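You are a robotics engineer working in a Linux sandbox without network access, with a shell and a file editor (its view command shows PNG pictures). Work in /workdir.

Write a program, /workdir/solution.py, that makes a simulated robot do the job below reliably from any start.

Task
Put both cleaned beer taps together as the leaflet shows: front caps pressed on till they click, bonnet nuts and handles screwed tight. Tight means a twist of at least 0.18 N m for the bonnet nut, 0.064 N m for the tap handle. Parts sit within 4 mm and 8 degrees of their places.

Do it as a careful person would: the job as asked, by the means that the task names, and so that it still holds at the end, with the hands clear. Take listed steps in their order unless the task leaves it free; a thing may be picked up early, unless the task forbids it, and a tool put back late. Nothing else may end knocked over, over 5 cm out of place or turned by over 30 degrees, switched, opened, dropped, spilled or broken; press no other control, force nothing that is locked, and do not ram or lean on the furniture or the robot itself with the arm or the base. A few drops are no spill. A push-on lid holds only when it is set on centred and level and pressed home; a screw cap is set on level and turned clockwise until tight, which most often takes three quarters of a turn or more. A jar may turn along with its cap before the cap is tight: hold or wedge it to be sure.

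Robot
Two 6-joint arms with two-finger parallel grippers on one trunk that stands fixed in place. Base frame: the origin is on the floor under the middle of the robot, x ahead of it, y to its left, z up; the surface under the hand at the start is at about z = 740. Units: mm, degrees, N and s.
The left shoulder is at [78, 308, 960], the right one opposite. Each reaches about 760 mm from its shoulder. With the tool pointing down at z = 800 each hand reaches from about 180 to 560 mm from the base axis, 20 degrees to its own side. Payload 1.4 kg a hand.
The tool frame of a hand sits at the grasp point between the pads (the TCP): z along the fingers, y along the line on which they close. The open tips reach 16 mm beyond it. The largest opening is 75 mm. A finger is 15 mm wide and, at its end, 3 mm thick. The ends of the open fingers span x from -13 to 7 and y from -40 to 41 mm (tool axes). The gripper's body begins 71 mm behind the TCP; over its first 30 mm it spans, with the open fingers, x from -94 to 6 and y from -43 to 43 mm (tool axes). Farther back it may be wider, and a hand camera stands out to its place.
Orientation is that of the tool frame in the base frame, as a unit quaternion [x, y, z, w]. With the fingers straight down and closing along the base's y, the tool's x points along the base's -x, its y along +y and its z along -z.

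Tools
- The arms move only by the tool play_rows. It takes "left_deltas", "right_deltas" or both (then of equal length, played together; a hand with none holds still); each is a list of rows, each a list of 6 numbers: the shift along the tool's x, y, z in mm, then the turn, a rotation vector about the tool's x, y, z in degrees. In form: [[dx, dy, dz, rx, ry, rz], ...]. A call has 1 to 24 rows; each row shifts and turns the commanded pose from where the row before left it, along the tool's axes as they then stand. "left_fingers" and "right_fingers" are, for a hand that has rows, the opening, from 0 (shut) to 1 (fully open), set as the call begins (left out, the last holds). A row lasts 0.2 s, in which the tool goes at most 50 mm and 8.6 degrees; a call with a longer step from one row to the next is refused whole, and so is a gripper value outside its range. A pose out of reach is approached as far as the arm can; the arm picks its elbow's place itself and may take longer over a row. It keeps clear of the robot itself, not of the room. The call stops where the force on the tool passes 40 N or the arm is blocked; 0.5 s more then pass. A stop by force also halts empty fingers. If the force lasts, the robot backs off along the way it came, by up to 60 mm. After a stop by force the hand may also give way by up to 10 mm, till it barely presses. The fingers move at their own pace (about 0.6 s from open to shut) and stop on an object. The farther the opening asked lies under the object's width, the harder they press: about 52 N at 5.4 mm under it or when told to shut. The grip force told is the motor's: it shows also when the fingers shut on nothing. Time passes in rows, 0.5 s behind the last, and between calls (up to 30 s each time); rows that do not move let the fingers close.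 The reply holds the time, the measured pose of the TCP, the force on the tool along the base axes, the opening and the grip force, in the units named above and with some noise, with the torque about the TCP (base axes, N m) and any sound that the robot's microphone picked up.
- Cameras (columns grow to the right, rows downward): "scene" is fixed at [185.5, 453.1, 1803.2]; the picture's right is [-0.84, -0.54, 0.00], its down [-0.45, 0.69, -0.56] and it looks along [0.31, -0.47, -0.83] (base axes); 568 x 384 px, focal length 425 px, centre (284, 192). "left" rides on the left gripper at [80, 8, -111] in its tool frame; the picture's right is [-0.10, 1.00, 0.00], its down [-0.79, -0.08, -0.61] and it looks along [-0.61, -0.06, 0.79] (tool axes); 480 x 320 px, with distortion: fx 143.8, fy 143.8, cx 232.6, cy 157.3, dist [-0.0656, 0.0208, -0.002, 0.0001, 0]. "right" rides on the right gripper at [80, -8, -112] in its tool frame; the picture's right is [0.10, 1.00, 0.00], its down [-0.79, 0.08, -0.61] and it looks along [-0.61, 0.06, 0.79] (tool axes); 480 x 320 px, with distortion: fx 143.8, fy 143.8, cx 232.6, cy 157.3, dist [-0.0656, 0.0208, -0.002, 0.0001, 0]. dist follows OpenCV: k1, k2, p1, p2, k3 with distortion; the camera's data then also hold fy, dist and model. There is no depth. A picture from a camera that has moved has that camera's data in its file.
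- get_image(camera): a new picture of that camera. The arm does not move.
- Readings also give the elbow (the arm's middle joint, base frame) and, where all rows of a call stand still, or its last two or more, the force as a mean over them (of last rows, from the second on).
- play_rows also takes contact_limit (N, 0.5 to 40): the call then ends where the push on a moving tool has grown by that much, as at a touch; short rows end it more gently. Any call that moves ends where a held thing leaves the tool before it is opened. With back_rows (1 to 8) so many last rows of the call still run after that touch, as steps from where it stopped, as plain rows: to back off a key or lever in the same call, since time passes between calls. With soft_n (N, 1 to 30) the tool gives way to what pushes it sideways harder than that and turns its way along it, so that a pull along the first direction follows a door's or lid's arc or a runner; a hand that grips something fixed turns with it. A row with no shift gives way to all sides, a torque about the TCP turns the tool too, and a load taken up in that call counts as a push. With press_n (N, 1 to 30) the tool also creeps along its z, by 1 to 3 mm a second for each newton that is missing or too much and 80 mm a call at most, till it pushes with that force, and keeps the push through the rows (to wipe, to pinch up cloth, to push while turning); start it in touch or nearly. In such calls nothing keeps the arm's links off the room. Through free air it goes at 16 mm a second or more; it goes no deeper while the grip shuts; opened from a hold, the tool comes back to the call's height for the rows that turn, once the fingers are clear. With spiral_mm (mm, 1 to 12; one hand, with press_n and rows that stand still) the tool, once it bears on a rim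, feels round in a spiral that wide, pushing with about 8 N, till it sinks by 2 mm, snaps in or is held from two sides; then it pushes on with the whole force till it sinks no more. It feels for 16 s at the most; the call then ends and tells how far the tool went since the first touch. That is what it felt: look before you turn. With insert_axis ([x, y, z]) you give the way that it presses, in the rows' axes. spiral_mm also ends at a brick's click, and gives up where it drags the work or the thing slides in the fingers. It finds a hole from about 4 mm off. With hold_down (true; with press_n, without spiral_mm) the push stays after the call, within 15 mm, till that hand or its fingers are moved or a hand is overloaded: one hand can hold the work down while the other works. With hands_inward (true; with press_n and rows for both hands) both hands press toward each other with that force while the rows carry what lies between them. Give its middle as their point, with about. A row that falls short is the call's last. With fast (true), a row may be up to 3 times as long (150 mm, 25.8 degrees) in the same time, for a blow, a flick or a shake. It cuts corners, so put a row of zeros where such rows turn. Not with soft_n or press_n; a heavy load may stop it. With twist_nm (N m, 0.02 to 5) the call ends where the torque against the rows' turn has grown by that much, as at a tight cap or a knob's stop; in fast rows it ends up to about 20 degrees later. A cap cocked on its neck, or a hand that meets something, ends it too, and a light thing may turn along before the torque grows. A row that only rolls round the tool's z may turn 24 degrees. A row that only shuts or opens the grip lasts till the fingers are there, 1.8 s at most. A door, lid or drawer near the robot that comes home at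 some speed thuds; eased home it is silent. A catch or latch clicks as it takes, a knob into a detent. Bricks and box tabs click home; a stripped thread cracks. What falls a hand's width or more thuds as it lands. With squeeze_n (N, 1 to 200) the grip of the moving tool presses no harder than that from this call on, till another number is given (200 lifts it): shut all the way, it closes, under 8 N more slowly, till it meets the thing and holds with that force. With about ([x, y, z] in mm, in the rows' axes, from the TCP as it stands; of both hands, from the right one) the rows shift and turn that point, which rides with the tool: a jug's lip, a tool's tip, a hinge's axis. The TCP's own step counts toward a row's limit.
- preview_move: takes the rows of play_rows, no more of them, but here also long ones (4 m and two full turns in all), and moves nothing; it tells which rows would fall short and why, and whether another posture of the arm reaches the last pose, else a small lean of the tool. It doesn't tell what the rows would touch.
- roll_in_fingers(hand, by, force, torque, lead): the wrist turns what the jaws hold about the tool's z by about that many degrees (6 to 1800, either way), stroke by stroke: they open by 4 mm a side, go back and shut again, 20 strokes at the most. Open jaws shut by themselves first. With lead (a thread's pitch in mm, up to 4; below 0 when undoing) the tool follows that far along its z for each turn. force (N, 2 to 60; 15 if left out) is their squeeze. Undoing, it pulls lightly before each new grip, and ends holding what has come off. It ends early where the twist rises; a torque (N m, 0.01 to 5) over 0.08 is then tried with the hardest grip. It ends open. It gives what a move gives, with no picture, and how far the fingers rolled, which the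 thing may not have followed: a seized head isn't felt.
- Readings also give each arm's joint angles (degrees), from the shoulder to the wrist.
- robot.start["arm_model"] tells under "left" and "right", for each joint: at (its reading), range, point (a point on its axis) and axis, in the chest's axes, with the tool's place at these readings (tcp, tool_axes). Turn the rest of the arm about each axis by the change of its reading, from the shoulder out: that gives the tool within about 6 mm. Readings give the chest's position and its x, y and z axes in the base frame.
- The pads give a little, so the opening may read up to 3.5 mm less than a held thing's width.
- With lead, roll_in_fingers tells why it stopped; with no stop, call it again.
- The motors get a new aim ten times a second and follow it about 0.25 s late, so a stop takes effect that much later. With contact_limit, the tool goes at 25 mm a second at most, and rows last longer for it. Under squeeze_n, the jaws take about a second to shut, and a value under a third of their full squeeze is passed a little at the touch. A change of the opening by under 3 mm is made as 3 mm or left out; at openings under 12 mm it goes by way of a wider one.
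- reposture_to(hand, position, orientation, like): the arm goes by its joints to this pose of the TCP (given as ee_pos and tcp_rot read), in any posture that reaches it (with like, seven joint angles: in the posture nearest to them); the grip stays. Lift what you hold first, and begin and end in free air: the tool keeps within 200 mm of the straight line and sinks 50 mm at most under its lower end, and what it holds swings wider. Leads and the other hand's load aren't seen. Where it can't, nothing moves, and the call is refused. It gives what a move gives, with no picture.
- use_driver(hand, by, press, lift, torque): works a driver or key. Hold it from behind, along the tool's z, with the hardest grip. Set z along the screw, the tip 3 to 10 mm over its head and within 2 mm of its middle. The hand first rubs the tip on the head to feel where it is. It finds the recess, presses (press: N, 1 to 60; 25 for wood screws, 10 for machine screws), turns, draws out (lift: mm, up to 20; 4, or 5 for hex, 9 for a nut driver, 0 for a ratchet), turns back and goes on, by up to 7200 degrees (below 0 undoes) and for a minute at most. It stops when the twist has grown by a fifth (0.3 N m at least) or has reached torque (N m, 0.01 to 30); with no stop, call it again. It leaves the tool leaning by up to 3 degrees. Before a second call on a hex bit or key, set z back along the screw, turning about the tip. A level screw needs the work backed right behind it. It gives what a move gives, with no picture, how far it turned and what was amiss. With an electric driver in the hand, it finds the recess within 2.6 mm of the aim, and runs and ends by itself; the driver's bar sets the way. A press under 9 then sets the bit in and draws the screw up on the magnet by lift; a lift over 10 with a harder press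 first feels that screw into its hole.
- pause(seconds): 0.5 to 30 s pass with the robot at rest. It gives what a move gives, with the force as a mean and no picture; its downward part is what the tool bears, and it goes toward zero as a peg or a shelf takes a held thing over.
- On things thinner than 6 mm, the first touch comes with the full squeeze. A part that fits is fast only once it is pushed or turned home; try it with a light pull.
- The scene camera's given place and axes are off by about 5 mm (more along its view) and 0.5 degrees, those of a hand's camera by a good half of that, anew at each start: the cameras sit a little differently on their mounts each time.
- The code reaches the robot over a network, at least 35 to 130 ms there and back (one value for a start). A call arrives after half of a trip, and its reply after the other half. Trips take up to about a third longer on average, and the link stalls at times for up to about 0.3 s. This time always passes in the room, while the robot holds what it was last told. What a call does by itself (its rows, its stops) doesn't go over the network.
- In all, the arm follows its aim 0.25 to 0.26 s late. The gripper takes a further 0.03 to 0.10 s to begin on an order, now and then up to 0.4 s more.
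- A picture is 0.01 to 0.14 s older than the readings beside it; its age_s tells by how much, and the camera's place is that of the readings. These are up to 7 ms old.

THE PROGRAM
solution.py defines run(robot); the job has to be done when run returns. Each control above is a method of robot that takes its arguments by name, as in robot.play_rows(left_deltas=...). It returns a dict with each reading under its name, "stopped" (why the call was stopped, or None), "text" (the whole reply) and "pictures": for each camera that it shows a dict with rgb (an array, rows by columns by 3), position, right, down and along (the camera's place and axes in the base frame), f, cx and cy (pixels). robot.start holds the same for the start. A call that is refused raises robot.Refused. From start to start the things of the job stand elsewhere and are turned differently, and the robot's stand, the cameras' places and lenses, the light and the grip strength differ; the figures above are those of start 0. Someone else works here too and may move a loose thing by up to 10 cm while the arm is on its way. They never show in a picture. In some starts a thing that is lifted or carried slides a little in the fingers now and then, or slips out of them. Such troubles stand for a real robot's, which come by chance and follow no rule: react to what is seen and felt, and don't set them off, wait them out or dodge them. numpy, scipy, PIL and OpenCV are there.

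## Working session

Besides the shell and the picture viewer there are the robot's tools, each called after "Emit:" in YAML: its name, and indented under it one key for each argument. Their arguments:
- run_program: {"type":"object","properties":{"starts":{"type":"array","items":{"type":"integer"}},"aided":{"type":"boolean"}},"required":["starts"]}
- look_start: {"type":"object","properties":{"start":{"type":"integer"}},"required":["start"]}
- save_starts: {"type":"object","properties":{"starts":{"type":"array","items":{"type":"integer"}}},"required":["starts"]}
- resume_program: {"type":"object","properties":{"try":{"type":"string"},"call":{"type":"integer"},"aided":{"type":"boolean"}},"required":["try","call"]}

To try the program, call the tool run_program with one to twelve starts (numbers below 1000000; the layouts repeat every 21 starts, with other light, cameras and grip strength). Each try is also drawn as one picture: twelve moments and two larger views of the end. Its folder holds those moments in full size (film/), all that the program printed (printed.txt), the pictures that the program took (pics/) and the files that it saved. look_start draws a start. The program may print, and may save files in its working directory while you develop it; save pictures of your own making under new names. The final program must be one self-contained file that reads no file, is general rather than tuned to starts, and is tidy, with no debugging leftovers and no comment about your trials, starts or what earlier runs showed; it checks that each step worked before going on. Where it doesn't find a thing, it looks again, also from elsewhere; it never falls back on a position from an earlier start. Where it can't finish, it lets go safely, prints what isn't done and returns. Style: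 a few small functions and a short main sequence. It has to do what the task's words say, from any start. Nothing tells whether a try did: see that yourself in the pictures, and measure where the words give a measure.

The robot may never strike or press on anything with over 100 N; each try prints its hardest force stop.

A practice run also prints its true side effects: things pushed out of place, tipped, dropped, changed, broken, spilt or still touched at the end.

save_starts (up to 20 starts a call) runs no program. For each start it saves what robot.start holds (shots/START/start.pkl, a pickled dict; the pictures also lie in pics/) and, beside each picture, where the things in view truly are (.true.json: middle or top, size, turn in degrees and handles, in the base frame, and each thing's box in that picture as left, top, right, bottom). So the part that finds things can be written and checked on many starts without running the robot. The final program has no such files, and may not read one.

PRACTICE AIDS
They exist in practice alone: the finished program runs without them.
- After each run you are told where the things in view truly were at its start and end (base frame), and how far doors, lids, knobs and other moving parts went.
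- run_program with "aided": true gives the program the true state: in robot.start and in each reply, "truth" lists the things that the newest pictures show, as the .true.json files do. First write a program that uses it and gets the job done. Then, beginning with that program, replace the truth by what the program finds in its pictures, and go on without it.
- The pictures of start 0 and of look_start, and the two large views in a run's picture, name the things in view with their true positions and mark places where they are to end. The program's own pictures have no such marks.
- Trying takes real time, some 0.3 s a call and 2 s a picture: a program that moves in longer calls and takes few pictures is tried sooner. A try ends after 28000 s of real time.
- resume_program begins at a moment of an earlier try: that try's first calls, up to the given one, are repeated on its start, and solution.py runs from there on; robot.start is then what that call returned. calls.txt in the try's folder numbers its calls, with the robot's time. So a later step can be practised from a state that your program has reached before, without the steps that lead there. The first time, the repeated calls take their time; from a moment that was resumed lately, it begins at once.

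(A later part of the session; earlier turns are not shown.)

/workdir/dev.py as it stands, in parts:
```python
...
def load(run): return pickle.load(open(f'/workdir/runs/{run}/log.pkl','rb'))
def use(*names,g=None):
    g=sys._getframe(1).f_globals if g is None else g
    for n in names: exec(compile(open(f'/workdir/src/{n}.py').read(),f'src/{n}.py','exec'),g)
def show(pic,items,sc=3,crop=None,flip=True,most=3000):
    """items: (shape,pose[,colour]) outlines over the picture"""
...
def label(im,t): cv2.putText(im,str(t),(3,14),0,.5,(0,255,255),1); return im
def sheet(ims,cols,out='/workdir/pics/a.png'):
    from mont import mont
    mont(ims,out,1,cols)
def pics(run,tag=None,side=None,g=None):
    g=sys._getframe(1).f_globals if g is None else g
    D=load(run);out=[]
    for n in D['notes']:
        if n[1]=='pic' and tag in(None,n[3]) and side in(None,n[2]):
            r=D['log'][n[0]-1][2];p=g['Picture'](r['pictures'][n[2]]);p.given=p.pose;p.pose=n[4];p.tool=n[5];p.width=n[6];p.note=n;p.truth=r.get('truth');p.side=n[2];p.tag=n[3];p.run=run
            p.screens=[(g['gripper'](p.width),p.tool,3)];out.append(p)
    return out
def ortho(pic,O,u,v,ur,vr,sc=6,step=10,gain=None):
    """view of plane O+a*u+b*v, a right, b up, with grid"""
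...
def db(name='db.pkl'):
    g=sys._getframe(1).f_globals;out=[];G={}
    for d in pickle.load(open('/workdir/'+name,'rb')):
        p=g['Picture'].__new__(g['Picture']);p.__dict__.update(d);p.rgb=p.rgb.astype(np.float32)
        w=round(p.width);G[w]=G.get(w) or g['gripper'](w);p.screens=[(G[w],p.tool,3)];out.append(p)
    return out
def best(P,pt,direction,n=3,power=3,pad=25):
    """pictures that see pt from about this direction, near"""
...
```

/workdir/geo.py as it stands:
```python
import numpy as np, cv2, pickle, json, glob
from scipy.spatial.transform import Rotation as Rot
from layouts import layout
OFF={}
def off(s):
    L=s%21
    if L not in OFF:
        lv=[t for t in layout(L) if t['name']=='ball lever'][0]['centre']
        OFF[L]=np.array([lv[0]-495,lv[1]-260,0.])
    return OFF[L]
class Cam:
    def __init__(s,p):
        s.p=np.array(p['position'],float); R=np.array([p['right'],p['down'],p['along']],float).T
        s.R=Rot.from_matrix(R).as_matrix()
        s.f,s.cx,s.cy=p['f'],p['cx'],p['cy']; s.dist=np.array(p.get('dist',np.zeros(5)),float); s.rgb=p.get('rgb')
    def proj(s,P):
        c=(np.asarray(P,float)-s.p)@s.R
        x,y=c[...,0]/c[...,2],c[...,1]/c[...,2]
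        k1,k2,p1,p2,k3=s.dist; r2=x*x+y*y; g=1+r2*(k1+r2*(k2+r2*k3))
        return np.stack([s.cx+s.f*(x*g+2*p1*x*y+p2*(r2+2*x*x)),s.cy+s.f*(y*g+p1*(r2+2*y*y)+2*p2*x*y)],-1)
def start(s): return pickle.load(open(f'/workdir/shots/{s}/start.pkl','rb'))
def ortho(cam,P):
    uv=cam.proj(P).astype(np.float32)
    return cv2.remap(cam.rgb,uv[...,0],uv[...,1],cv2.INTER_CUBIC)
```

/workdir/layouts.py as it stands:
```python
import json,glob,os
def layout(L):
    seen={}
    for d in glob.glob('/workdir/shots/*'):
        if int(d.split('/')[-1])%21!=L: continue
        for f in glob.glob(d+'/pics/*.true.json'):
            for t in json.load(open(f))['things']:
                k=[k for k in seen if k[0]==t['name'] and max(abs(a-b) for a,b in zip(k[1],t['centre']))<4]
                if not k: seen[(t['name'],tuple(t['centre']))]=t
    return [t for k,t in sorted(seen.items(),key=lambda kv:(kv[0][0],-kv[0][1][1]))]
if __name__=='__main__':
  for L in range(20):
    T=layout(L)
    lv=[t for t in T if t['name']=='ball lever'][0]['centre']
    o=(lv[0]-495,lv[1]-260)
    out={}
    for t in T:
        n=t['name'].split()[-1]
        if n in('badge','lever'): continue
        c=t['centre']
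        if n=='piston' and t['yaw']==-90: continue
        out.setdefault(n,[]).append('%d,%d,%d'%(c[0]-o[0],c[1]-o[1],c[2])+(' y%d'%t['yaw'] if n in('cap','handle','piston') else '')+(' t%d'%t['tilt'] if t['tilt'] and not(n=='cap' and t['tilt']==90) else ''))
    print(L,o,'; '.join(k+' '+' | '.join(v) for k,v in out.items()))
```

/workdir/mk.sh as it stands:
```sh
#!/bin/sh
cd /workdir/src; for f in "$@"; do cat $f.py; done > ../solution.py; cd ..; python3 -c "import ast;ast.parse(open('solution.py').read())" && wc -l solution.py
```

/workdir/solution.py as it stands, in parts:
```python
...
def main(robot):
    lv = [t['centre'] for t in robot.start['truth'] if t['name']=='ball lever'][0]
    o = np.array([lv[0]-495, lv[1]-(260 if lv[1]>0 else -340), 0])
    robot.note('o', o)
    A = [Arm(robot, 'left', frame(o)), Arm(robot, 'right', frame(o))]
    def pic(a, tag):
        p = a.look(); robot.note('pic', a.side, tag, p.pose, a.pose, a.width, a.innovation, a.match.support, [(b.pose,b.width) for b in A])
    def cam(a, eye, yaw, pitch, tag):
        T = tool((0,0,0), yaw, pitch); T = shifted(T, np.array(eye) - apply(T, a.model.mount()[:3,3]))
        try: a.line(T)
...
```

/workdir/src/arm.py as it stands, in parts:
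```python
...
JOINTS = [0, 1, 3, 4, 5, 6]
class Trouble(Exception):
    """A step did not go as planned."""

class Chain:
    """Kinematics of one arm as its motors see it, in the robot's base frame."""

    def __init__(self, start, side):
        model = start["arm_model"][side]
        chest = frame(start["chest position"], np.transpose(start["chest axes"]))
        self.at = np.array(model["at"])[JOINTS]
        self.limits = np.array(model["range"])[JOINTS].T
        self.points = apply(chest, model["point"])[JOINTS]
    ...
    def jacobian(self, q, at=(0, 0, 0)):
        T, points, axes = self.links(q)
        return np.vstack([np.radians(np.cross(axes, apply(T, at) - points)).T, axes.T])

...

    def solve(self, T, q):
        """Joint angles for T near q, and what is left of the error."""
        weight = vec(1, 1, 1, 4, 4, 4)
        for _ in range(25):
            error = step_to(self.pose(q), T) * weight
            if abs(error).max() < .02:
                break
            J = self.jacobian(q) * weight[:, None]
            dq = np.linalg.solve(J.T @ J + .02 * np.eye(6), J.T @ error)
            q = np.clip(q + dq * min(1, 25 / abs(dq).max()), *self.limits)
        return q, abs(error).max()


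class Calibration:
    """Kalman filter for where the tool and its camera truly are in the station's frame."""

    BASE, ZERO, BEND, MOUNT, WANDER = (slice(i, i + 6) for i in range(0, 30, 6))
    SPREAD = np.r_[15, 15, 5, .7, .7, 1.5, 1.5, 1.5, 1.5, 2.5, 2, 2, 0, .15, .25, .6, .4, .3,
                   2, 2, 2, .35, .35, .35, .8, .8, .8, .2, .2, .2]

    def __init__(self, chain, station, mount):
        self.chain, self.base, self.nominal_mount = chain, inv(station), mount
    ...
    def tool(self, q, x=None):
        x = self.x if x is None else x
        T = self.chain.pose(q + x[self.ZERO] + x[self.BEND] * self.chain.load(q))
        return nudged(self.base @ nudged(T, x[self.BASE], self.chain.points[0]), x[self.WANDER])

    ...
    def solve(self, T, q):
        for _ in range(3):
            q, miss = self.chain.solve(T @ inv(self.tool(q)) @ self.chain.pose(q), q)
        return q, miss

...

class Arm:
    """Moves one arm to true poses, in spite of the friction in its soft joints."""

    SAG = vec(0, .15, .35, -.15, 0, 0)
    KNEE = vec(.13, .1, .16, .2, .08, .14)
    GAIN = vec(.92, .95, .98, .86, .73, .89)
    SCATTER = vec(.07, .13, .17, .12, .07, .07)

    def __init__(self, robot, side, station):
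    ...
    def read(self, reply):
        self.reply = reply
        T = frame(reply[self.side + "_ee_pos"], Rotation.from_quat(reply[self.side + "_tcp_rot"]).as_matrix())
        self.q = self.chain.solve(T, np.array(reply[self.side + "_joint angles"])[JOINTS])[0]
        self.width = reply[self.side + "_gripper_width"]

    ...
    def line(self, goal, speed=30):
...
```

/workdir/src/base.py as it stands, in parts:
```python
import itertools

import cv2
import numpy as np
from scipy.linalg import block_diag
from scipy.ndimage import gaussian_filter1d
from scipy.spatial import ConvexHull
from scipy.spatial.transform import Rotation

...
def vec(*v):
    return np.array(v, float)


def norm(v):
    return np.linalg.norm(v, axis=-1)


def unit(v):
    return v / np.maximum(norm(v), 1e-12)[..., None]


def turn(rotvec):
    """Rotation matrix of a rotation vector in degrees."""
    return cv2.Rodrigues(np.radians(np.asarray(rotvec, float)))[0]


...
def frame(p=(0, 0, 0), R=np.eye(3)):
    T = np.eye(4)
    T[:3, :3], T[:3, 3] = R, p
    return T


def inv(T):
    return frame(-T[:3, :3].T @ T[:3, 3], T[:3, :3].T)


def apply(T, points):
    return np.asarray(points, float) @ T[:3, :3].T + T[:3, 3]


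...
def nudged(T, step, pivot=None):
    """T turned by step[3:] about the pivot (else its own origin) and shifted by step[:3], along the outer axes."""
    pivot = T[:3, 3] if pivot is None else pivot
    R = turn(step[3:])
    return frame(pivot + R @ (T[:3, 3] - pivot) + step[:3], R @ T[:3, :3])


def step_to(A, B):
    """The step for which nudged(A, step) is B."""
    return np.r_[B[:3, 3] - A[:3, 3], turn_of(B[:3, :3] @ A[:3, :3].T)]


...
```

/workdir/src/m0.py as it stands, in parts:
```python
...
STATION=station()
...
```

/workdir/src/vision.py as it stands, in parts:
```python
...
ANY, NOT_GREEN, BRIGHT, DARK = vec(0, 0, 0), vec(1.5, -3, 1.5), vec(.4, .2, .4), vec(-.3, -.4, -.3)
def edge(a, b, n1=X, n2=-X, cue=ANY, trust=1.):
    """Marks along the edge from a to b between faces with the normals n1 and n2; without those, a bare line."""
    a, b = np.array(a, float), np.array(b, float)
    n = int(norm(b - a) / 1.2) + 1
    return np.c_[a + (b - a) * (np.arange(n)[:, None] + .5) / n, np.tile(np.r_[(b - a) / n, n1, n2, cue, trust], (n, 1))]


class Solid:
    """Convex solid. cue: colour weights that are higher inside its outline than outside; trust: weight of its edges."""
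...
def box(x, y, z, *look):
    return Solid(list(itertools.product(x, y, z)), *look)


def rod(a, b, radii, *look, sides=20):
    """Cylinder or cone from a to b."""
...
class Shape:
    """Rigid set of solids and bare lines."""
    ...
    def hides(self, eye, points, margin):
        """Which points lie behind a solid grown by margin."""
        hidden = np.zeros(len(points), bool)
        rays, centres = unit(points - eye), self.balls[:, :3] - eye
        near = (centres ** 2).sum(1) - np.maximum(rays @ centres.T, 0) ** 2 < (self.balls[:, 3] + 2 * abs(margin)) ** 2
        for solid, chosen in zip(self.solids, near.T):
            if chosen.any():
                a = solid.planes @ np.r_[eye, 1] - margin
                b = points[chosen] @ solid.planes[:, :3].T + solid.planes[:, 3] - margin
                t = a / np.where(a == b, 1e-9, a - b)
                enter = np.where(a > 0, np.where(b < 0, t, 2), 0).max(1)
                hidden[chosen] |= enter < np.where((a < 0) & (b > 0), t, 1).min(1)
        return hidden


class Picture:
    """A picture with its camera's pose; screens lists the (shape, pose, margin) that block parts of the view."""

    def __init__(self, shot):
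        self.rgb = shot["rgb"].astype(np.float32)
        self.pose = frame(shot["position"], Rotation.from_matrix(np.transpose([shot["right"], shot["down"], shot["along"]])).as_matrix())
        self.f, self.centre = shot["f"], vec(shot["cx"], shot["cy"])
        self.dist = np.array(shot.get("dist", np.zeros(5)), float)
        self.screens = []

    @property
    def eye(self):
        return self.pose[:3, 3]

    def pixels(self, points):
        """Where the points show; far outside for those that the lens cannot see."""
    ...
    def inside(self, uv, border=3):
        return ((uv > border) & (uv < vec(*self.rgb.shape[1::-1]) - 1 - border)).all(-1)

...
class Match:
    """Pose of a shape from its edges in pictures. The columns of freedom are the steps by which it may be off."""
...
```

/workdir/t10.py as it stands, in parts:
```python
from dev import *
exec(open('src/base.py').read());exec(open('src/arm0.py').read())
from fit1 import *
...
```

```bash
cd /workdir; export OMP_NUM_THREADS=1 OPENBLAS_NUM_THREADS=1; cat > t20.py <<'E'
from dev import *
use('base','vision','m0','arm')
for run in('008_start3','008_start9','009_start0'):
  D=load(run)
  for h in('left','right'):
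    ch=Chain(D['start'],h);cmd=None;A=[];B=[]
    for name,kw,r in D['log']:
        if name=='reposture_to' and kw['hand']==h: cmd=frame(kw['position'],Rotation.from_quat(kw['orientation']).as_matrix())
        if name=='play_rows' and h+'_deltas' in kw:
            for row in kw[h+'_deltas']: cmd=cmd@frame(row[:3],turn(row[3:]))
            T=frame(r[h+'_ee_pos'],Rotation.from_quat(r[h+'_tcp_rot']).as_matrix());q=ch.solve(T,np.array(r[h+'_joint angles'])[JOINTS])[0]
            qc=ch.solve(cmd,q)[0];J=ch.jacobian(q)
            tau=np.degrees(J[:3]).T@r[h+'_ft_force']/1000+J[3:].T@r[h+'_wrist_torque']
            A.append(np.radians(qc-q));B.append(tau)
    A=np.array(A);B=np.array(B)
    print(run,h,np.array([np.polyfit(A[:,j],B[:,j],1)[0] for j in range(6)]),np.array([np.corrcoef(A[:,j],B[:,j])[0,1] for j in range(6)]),np.degrees(A.std(0)))
from geo import off
print([tuple(off(s)[:2].astype(int).tolist()) for s in range(20)])
E
python3 t20.py
```

```text
008_start3 left [-54.92   8.94 -35.35  12.52   5.03  -8.57] [-0.37  0.1  -0.21  0.18  0.22 -0.51] [0.09 0.16 0.16 0.23 0.23 0.19]
008_start3 right [ -5.76  21.86 -37.93  15.87  -2.38  -2.94] [-0.04  0.12 -0.27  0.21 -0.07 -0.14] [0.09 0.12 0.26 0.3  0.16 0.16]
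008_start9 left [ -4.86  37.71 -74.15  13.76  -1.85  -4.54] [-0.02  0.35 -0.48  0.16 -0.07 -0.24] [0.08 0.17 0.21 0.26 0.22 0.18]
008_start9 right [  1.86  45.73 -58.27  19.02  -4.99  -2.52] [ 0.01  0.29 -0.36  0.24 -0.13 -0.12] [0.08 0.1  0.18 0.23 0.14 0.14]
009_start0 left [-36.77  -6.55 -27.85   4.96   6.93  -5.82] [-0.34 -0.1  -0.4   0.12  0.25 -0.44] [0.18 0.31 0.43 0.4  0.3  0.27]
009_start0 right [-16.7    0.16 -61.24  11.67  -5.12  -0.44] [-0.17  0.   -0.64  0.28 -0.17 -0.05] [0.21 0.23 0.33 0.39 0.22 0.26]
[(0, 0), (-50, 150), (-50, 50), (-50, 100), (-50, 150), (-50, 50), (0, 100), (0, 0), (-50, 100), (-50, 0), (0, 100), (-50, 50), (-50, 50), (-50, 100), (-50, 50), (0, 100), (-50, 50), (0, -50), (-50, 150), (-50, 100)]
```

```bash
cd /workdir; export OMP_NUM_THREADS=1 OPENBLAS_NUM_THREADS=1; cat > t16.py <<'E'
from dev import *
use('base','vision','m0')
from layouts import layout
P=db()
def virt(p,c,half,n=230):
    w=unit(c-p.eye);u=unit(np.cross(w,Z));v=np.cross(u,w)
    return ortho(p,c,u,v,(-half,half),(-half,half),n/2/half,10,.6)
ims=[]
for name,half,dirs in(('washer',14,[(0,0,1),(-1,0,.3)]),('collar',14,[(0,0,1),(-1,0,.3)]),('nut',22,[(0,0,1),(-1,0,.2)]),('cap',22,[(0,1,.3),(1,0,.7),(0,0,1),(-1,0,.3)])):
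    C=[]
    for run in sorted({p.run for p in P}):
        Q=[p for p in P if p.run==run]
        for t in layout(int(run.split('start')[1])):
            if name in t['name']:
                c=t['centre']-Q[0].o
                for k,d in enumerate(dirs):
                    p=best(Q,c,d,1,2,half*.8)[0];v=p.eye-c
                    if p.inside(p.pixels(c),10): C.append((k,-max(0,unit(v)@unit(vec(*d)))**2/norm(v),p,c,t))
    for k in range(len(dirs)):
        for _,_,p,c,t in sorted([a for a in C if a[0]==k],key=lambda a:a[1])[:3]: ims.append(label(virt(p,c,half),f"{p.run[9:]} y{t['yaw']:.0f} t{t['tilt']} {unit(p.eye-c).round(1)}"))
sheet(ims,6)
E
python3 t16.py
```

```text
(no output)
```

View /workdir/pics/a.png

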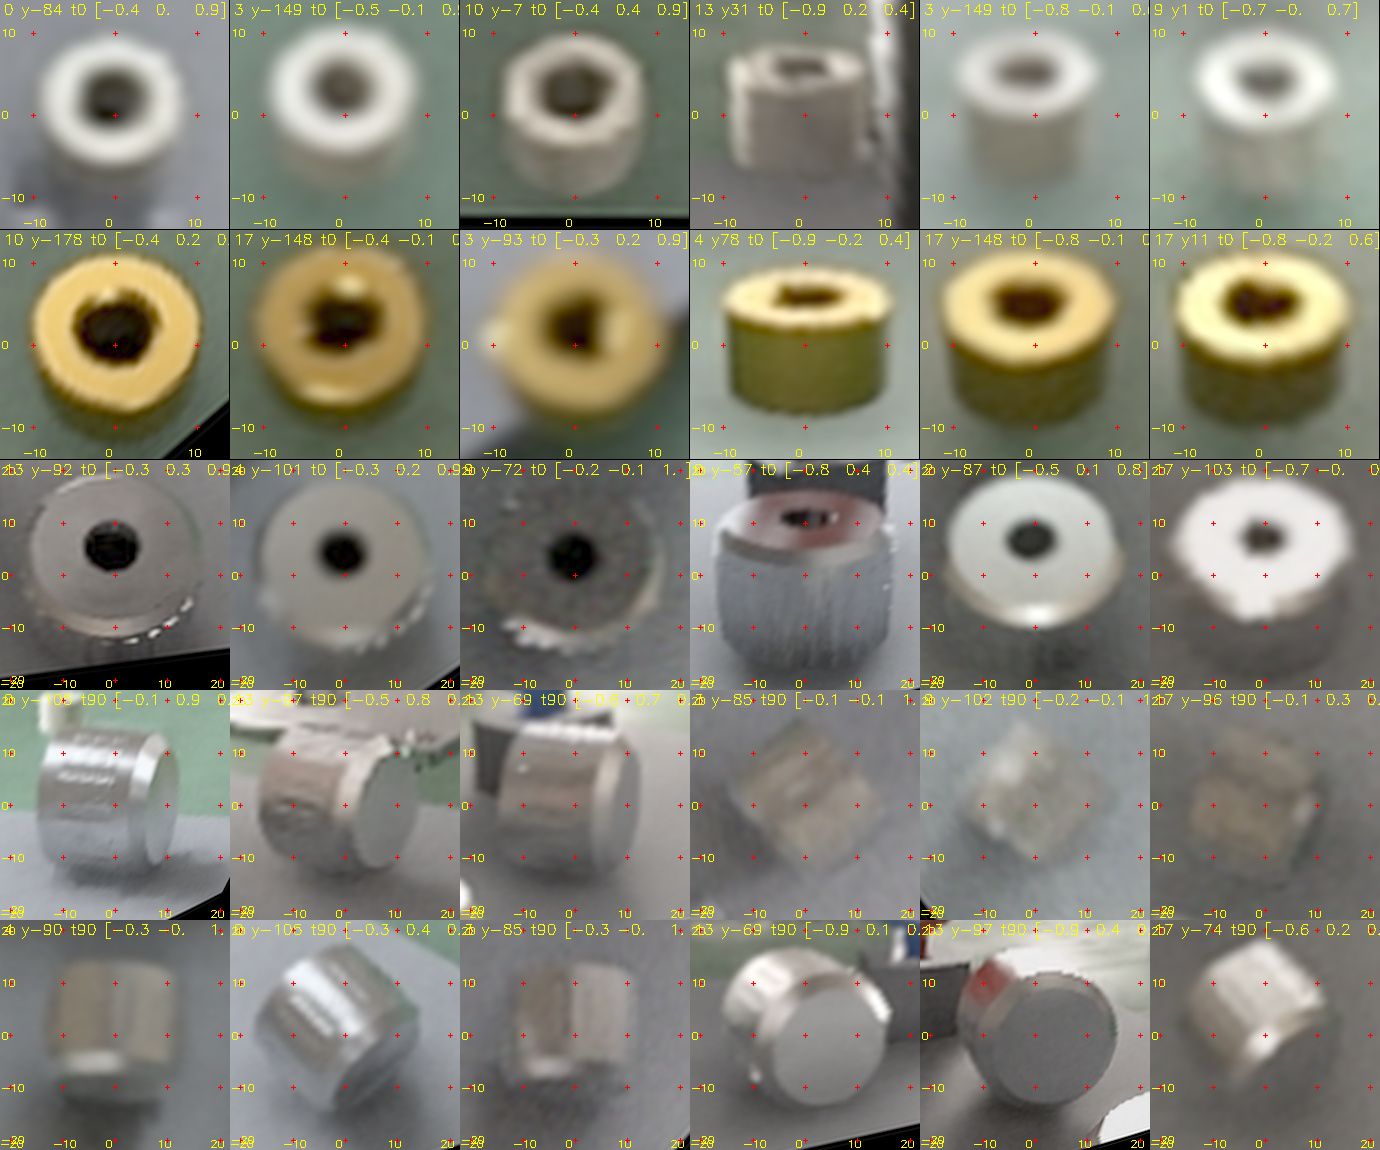

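```bash
cd /workdir; export OMP_NUM_THREADS=1 OPENBLAS_NUM_THREADS=1; cat > t16.py <<'E'
from dev import *
use('base','vision','m0')
from geo import off
ims=[]
for s in(0,3,8,17,9,4):
    S=pickle.load(open(f'shots/{s}/start.pkl','rb'));p=Picture(S['pictures']['scene']);o=off(s)
    m=Match([p],STATION,frame(o),np.diag([6,6,6,.5,.5,.5]),p.eye);p.pose=inv(m.pose)@p.pose
    ims.append(label(ortho(p,(555,-100,740),-Y,X,(-620,620),(-420,400),.55,100,1),(s,o,round(m.support,2))))
sheet(ims,2)
E
python3 t16.py
```

```text
(no output)
```

View /workdir/pics/a.png

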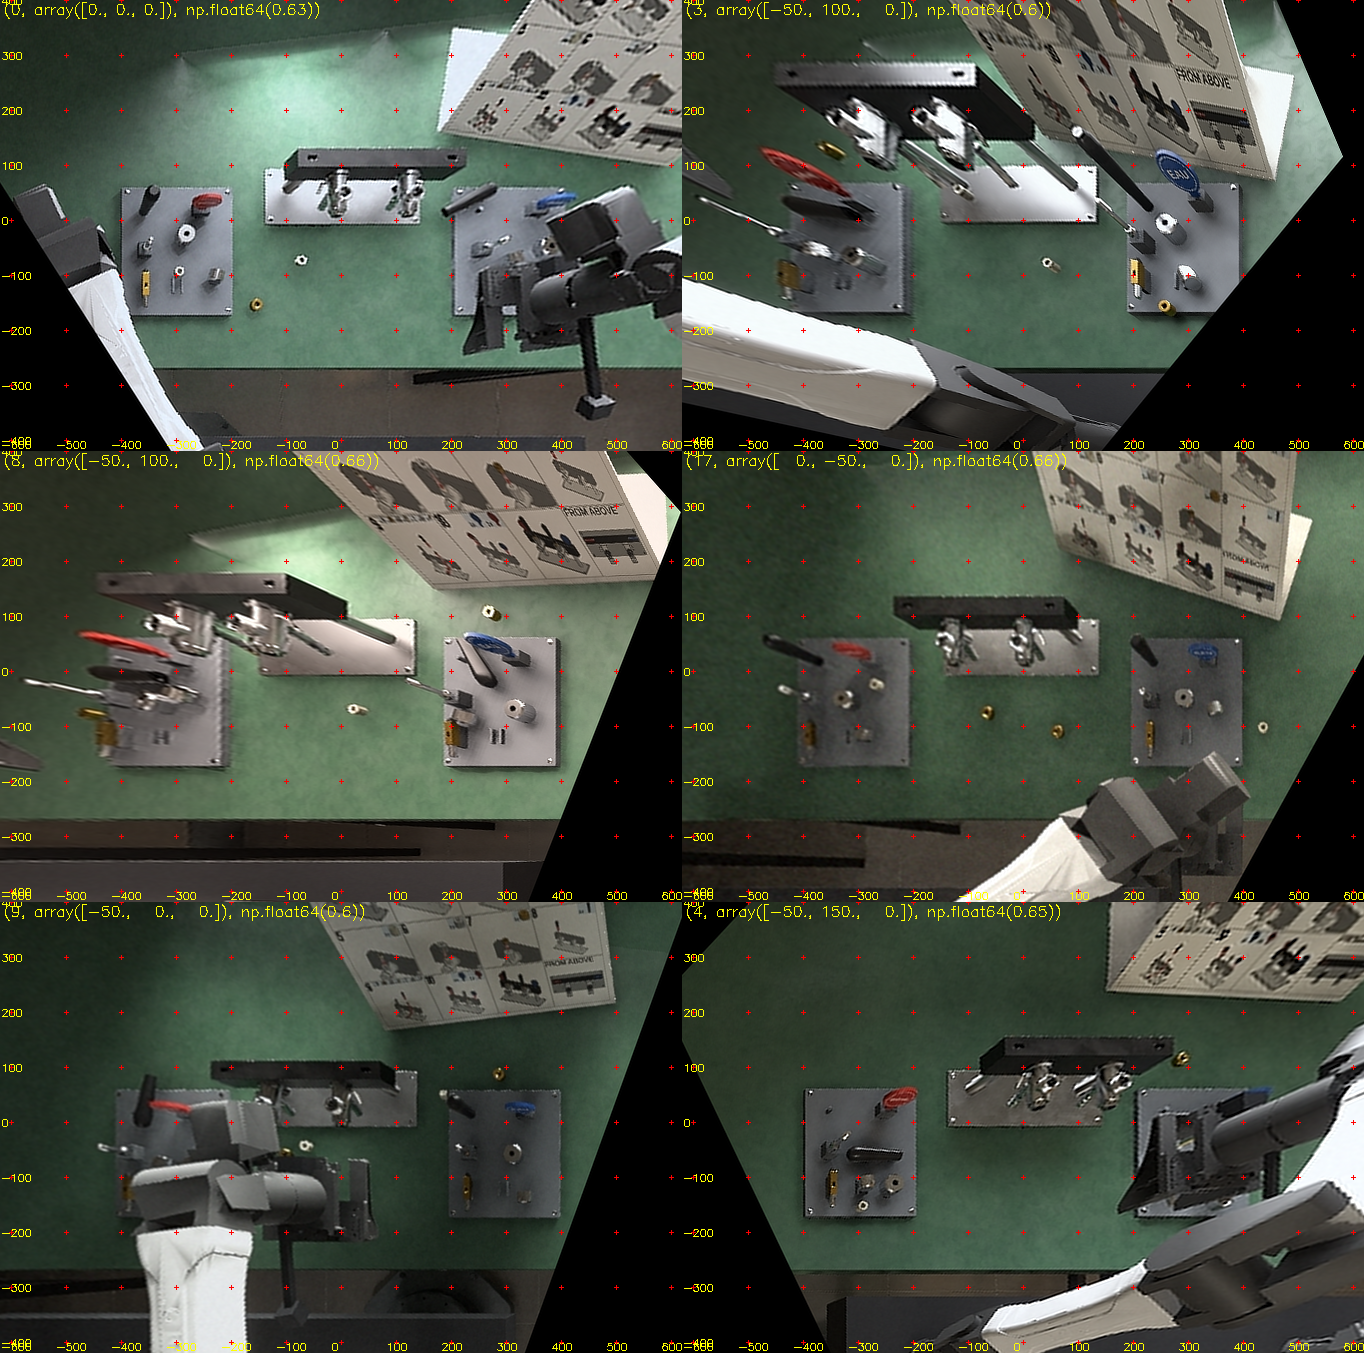

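```bash
cd /workdir
python3 - <<'E'
s=open('src/base.py').read()
s=s.replace('import itertools\n','import functools\nimport itertools\n').replace('from scipy.linalg import block_diag\n','')
s=s.replace('''def inv(T):
    return frame(-T[:3, :3].T @ T[:3, 3], T[:3, :3].T)
''','''def spin(rotvec):
    return frame(R=turn(rotvec))


inv = np.linalg.inv
''')
open('src/base.py','w').write(s)
s=open('src/vision.py').read()
s=s.replace('''        return hidden


class Picture:''','''        return hidden

    def gaps(self, points, most):
        """Distance of each point from the solids, told up to most."""
        gaps = np.full(len(points), float(most))
        near = cdist(self.balls[:, :3], points) < self.balls[:, 3:] + most
        for solid, chosen in zip(self.solids, near):
            if chosen.any():
                gaps[chosen] = np.minimum(gaps[chosen], (points[chosen] @ solid.planes[:, :3].T + solid.planes[:, 3]).max(1))
        return gaps


class Picture:''')
open('src/vision.py','w').write(s)
s=open('src/base.py').read()
s=s.replace('from scipy.spatial.transform','from scipy.spatial.distance import cdist\nfrom scipy.spatial.transform')
open('src/base.py','w').write(s)
E
cat > src/models.py <<'E'
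# ---------------------------------------------------------------- the station, the parts and the gripper
# The station's frame has its origin on the table, midway between the taps' necks; x points away from the robot.

LEFT, RIGHT = 1, -1
TAP_Y, BORE_Z, NECK_TOP, SPIGOT_X = 58, 100.5, 126.5, -29
BAR_TOP, SLOT_X, SLOT_Y = 128, 55.1, 112
TRAY_Y, TRAY_TOP = 300, 10
UNSEEN = (ANY, 0)


def span(middle, half):
    return middle - half, middle + half


def station_side(side):
    y, tray = side * TAP_Y, side * TRAY_Y
    return [
        box((-175, 54.7), span(tray, 100), (1, TRAY_TOP), NOT_GREEN),
        box(span(-60, 11.9), span(tray + 60, 11.9), (9, 30.3), ANY, .7),
        box(span(12, 9.8), span(tray - 40, 14.8), (9, 28.3), ANY, .7),
        box((-144, -106.5), span(tray + 60, 3.5), (9, 21.5), ANY, .5),
        rod((12, tray + 60, 9), (12, tray + 60, 22), 3.5, *UNSEEN, sides=8),
        box(span(-123, 12), span(tray, 9), (9, 17), *UNSEEN),
        rod((55, side * 100, 5), (55, side * 100, 76), 9, ANY, .3),
        box(span(SLOT_X, 3.5), span(side * SLOT_Y, 7.7), (BAR_TOP - 1, BAR_TOP + .2)),
        rod((35.3, y, BORE_Z), (41, y, BORE_Z), 17.1, ANY, .5),
        rod((-21.3, y, BORE_Z), (36, y, BORE_Z), 13.9),
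        rod((SPIGOT_X + 1, y, BORE_Z), (-20, y, BORE_Z), 9.7, ANY, .5),
        rod((SPIGOT_X, y, BORE_Z), (-27, y, BORE_Z), 8.2),
        rod((0, y, BORE_Z), (0, y, NECK_TOP), 12),
        rod((0, y, NECK_TOP - 1), (0, y, NECK_TOP + .2), 9, ANY, .5),
        rod((21.3, y, 90), (4.8, y, 46), 6, ANY, .5),
        box((15, 37), (y + side * 14, y + side * 32), (82, 105), *UNSEEN)]


STATION = Shape([box((-8.6, 91.1), span(0, 140), (1.5, 5.5), ANY, .7), box((40.2, 70), span(0, 134.7), (74.8, BAR_TOP))]
                + station_side(LEFT) + station_side(RIGHT))


def turned(axis, profile, *look):
    """Convex body of revolution, from pairs of a place along the axis and a radius."""
    rings = [rod(axis * a, axis * b, (r, s)).corners for (a, r), (b, s) in zip(profile, profile[1:])]
    return Solid(np.unique(np.vstack(rings).round(6), axis=0), *look)


def hole(axis, at, radius):
    return rod(axis * at * .9, axis * (at + np.sign(at) * .2), radius, DARK)


class Kind:
    """A kind of part, in a frame that lies along the station's when it is in place.

    axis: what it is round about; grip: the point between the pads; width: the opening there."""

    def __init__(self, name, solids, axis, grip, width):
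        self.name, self.shape, self.axis, self.grip, self.width = name, Shape(solids), axis, vec(*grip), width
        self.corners = np.vstack([s.corners for s in solids])


BRASS = vec(.9, .1, -1)
PISTON = Kind("piston", [box((-15, 26), span(0, 5.5), span(0, 5.5), BRASS), rod(X * -34, X * -14, 3.5, ANY, .6),
                         rod(X * 25.9, X * 34, (5.3, 1.5), ANY, .5), box((-.5, 7.5), span(0, 2.5), (4, 5.7), DARK)],
              None, (-10, 0, 0), 11)
CAP = Kind("front cap", [turned(X, [(-10, 11), (-8, 13.2), (10, 13.2)]), hole(X, 10, 10.3)], X, (-2, 0, 0), 26.5)
LEVER = Kind("ball lever", [rod(Z * -6, Z * 34, 3.9), rod(Z * -34, Z * -16, 2.5, ANY, .5),
                            turned(Z, [(-11 - 8 * np.cos(a), 8 * np.sin(a)) for a in np.linspace(.35, 2.65, 7)])],
             Z, (0, 0, 22), 8)
WASHER = Kind("ball washer", [rod(Z * -6, Z * 6, 8), hole(Z, 6, 4.4), hole(Z, -6, 4.4)], Z, (0, 0, 3), 16)
NUT = Kind("bonnet nut", [turned(Z, [(-11, 16.2), (8.5, 16.2), (11, 14)]), hole(Z, 11, 4.6), hole(Z, -11, 12.3)],
           Z, (0, 0, 2), 32.5)
COLLAR = Kind("brass collar", [rod(Z * -6, Z * 6, 10), hole(Z, 6, 4.6), hole(Z, -6, 4.6)], Z, (0, 0, 3), 20)
HANDLE = Kind("tap handle", [turned(Z, [(-47, 8), (28, 12.8), (38, 12.5), (44, 9.5), (47, 5)]), hole(Z, -47, 4.3)],
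              Z, (0, 0, -5), 21)
BADGE = Kind("badge", [rod((-3, 0, 10.7), (3, 0, 10.7), 24.8, sides=32), box(span(0, 2.8), span(0, 7), (-35.5, -12))],
             None, (0, 0, 10.7), 49.6)

PAD = vec(1, 0, 9)
FINGER = [(7, 16, 1.5), (-3.5, 16, 1.5), (7, -14, 6.3), (-29, -14, 3), (7, -54, 22.5), (-60, -54, 20)]


@functools.lru_cache(None)
def gripper(opening):
    """What the gripper hides from its own camera."""
    solids = [box((-96, 10), span(0, 46), (-92, -68), *UNSEEN), rod((-44, 0, -220), (-44, 0, -90), 31, *UNSEEN, sides=10),
              box((-96, 10), span(0, opening / 2 + 27), (-74, -52), *UNSEEN)]
    for side, piece in itertools.product((LEFT, RIGHT), (FINGER[:4], FINGER[2:])):
        solids.append(Solid([(x, side * (opening / 2 + y), z) for x, z, thick in piece for y in (0, thick)], *UNSEEN))
    return Shape(solids)


def gripper_edges(side):
    """The edges that the open gripper shows to its own camera; the right one mirrors the left."""
    both = [[(7.6, 36.4, 8.7), (7.6, 39.3, -43.3)], [(-8.9, 36.9, 8.7), (-40.9, 38.4, -29.3)],
            [(7.6, 38.7, 14.7), (7.6, 43.8, -13.7), (7.6, 60, -53), (7.6, 60.7, -61.3)]]
    lines = both + [np.multiply(line, (1, -1, 1)) for line in both] + [
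        [(-38.5, 27.4, -86), (-38.5, 27.4, -108)], [(-35, -26.6, -86), (-35, -26.6, -108)],
        [(3, -56, -66.8), (-29, -56, -66.8)], [(7.1, -2, -74.7), (7.1, -22, -74.7)], [(7.1, 5, -64.6), (7.1, 26, -64.6)]]
    return Shape([], [edge(*np.multiply(ends, (1, side, 1))) for line in lines for ends in zip(line, line[1:])])


@functools.lru_cache(None)
def hand_balls(opening):
    """Balls (x, y, z, radius) that cover the hand with room to spare, but for the finger tips."""
    finger = [(6, 1, 15, 1), (1.5, 1, 15, 1), (-2.5, 1, 15, 1), (5, 1.5, 8, 2), (-1, 1.5, 8, 2), (-8, 1.5, 8, 2),
              (4, 2, 0, 3.5), (-5, 2, 0, 3.5), (-14, 2, 0, 3.5), (3, 3, -10, 5), (-10, 3, -10, 5), (-22, 3, -10, 5)]
    finger += [(x, 5, -22, 8) for x in (1, -15, -31)] + [(x, 8, -37, 12) for x in (-2, -22, -42)]
    finger += [(x, 12, -57, 17) for x in (-5, -30, -55, -75)]
    balls = [(x, side * (opening / 2 + y), z, r) for x, y, z, r in finger for side in (LEFT, RIGHT)]
    balls += [(x, y, -81, 22) for x in (-6, -31, -57, -82) for y in (-32, 0, 32)]
    balls += [(-44, 0, -115, 38), (-44, 0, -165, 46), (-44, 0, -200, 46), (84, 0, -116, 27)]
    return np.array(balls + [(x, 0, -150 + x * .35, 14) for x in (0, 25, 50)], float)


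E
python3 - <<'E'
s=open('src/arm.py').read()
a=s.index('class Chain:');b=s.index('class Calibration:')
s=s[:a]+'''def wrapped(angle):
    return (angle + 180) % 360 - 180


class Chain:
    """Kinematics of one arm as its motors see it, in the robot's base frame."""

    def __init__(self, start, name):
        model = start["arm_model"][name]
        chest = frame(start["chest position"], np.transpose(start["chest axes"]))
        self.at = np.array(model["at"])[JOINTS]
        self.limits = np.array(model["range"])[JOINTS].T
        self.points = apply(chest, model["point"])[JOINTS]
        self.axes = unit(np.array(model["axis"])[JOINTS] @ chest[:3, :3].T)
        self.tcp = chest @ frame(model["tcp"], Rotation.from_matrix(np.transpose(model["tool_axes"])).as_matrix())

    def links(self, q):
        """Tool pose, and the joints' points and axes."""
        T, points, axes = np.eye(4), [], []
        for point, axis, angle in zip(self.points, self.axes, q - self.at):
            points.append(apply(T, point))
            axes.append(T[:3, :3] @ axis)
            R = turn(axis * angle)
            T = T @ frame(point - R @ point, R)
        return T @ self.tcp, np.array(points), np.array(axes)

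    def pose(self, q):
        return self.links(q)[0]

    def jacobian(self, q, at=(0, 0, 0)):
        T, points, axes = self.links(q)
        return np.vstack([np.radians(np.cross(axes, apply(T, at) - points)).T, axes.T])

    def load(self, q):
        """Torque of the arm's own weight on each joint, N m."""
        T, p, axes = self.links(q)
        centres = np.array([p[0], (p[1] + p[2]) / 2, (p[2] + p[3]) / 2, (p[3] + p[4]) / 2, p[5], apply(T, (-42, 0, -100))])
        weights = np.triu(np.ones((6, 6))) * vec(0, 1.47, .98, .47, .4, .7) * 9.81e-3
        levers = weights @ centres - weights.sum(1)[:, None] * p
        return levers[:, 0] * axes[:, 1] - levers[:, 1] * axes[:, 0]

    def solve(self, T):
        """Joint angles for one or many tool poses, and the degrees left to the nearest limit."""
        p, axes = self.points, self.axes
        wrist = p[5] + axes[5] * (axes[5] @ (p[4] - p[5]))

        def in_plane(T):
            """The wrist's place and axes in the arm's upright plane, as complex numbers."""
            M = T @ inv(self.tcp)
            w, roll = M[..., :3, :3] @ wrist + M[..., :3, 3] - p[0], M[..., :3, :3] @ axes[5]
            out = unit(w * (1, 1, 0))
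            flat = lambda v: (v * out).sum(-1) + 1j * v[..., 2]
            pitch = flat(roll) / abs(flat(roll))
            swing = np.einsum("...i,...ij->...j", out * pitch.imag[..., None] - Z * pitch.real[..., None], M[..., :3, :3])
            return (flat, flat(w), pitch, -np.arctan2(out[..., 1], out[..., 0]), -np.arcsin((roll * np.cross(Z, out)).sum(-1).clip(-1, 1)),
                    -np.arctan2(np.cross(axes[4], swing) @ axes[5], swing @ axes[4]))

        flat, w0, pitch0, *angles0 = in_plane(self.tcp)
        _, w, pitch, *angles = in_plane(T)
        upper, fore = flat(p[2] - p[1]), flat(p[3] - p[2])
        reach = w - (w0 - flat(p[3] - p[0])) * pitch / pitch0 - flat(p[1] - p[0])
        bend = np.arccos(np.clip((abs(reach) ** 2 - abs(upper) ** 2 - abs(fore) ** 2) / (2 * abs(upper * fore)), -1, 1))
        elbow = bend + np.angle(fore / upper)
        shoulder = -np.angle(reach / (upper + fore * np.exp(-1j * elbow)))
        base, swing, roll = (a - a0 for a, a0 in zip(angles, angles0))
        q = wrapped(self.at + np.degrees(np.stack([base, shoulder, elbow, -np.angle(pitch / pitch0) - shoulder - elbow, swing, roll], -1)))
        return q, np.minimum(np.minimum(q - self.limits[0], self.limits[1] - q).min(-1), (np.degrees(bend) - 12) / 2)


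'''+s[b:]
s=s.replace('''    def solve(self, T, q):
        for _ in range(3):
            q, miss = self.chain.solve(T @ inv(self.tool(q)) @ self.chain.pose(q), q)
        return q, miss
''','''    def rough(self, T):
        """Joint angles and their margins for many poses at once."""
        q, margin = self.chain.solve(inv(nudged(np.eye(4), self.x[self.BASE], self.chain.points[0])) @ inv(self.base) @ T)
        return q - self.x[self.ZERO], margin - 3

    def solve(self, T):
        q = self.rough(T)[0]
        for _ in range(3):
            aim = self.chain.pose(q)
            q = q + self.chain.solve(aim @ inv(self.tool(q)) @ T)[0] - self.chain.solve(aim)[0]
        if abs(step_to(self.tool(q), T)).max() > 1 or (q != q.clip(*self.chain.limits)).any():
            raise Trouble("a pose is out of reach")
        return q
''')
s=s[:s.index('class Arm:')]
open('src/arm.py','w').write(s)
E
cat > t21.py <<'E'
from dev import *
use('base','vision','models','arm')
D=load('009_start0');rng=np.random.default_rng(0)
for h in('left','right'):
    ch=Chain(D['start'],h)
    Q=rng.uniform([-50,0,30,-80,20,-110],[50,80,120,80,160,110],(300,6));T=np.array([ch.pose(q) for q in Q])
    t=time.time();q,m=ch.solve(T);print(time.time()-t,np.percentile(abs(q-Q),95,axis=0),np.percentile([abs(step_to(ch.pose(a),b)) for a,b in zip(q,T)],95,axis=0))
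    C=Calibration(ch,frame((555,-100,740)),np.eye(4));C.x=rng.normal(size=30)*C.SPREAD;e=[];t=time.time()
    for q in Q[:50]:
        try: e.append(abs(C.solve(C.tool(q))-q).max())
        except Trouble: e.append(99)
    print((time.time()-t)/50,np.sort(e)[-6:])
E
python3 t21.py
```

```text
0.0014264583587646484 [0.01 0.01 0.02 0.01 0.01 0.02] [0.04 0.07 0.02 0.01 0.01 0.02]
0.004297800064086914 [0. 0. 0. 0. 0. 0.]
0.00101470947265625 [138.42   0.01   0.03   0.01   0.     0.01] [528.2  978.56   0.04   0.01   0.   138.42]
0.004269838333129883 [99 99 99 99 99 99]
```

```bash
cd /workdir; ls; ls src; wc -l src/*.py solution.py; cat mk.sh
```

```text
ba.py
body.py
cal10.pkl
cal10b.pkl
cal17.pkl
cal17b.pkl
cal3.pkl
cal3b.pkl
cal9.pkl
cal9b.pkl
db.pkl
dev.py
fit0.py
fit1.pkl
fit1.py
g.pkl
geo.py
kin.py
layouts.py
leaf.py
m2.py
mk.sh
mont.py
pics
plot.py
runs
sets.pkl
shots
solution.py
src
start0
t1.py
t10.py
t11.py
t12.py
t13.py
t14.py
t15.py
t16.py
t17.py
t18.py
t19.py
t2.py
t20.py
t21.py
t3.py
t4.py
t5.py
t6.py
t7.py
t8.py
t9.py
tl.py
tl2.py
arm.py
arm0.py
base.py
e1.py
e2.py
m0.py
models.py
rec.py
vision.py
  132 src/arm.py
  142 src/arm0.py
   74 src/base.py
   28 src/e1.py
   37 src/e2.py
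   11 src/m0.py
  113 src/models.py
   19 src/rec.py
  201 src/vision.py
  516 solution.py
 1273 total
#!/bin/sh
cd /workdir/src; for f in "$@"; do cat $f.py; done > ../solution.py; cd ..; python3 -c "import ast;ast.parse(open('solution.py').read())" && wc -l solution.py
```

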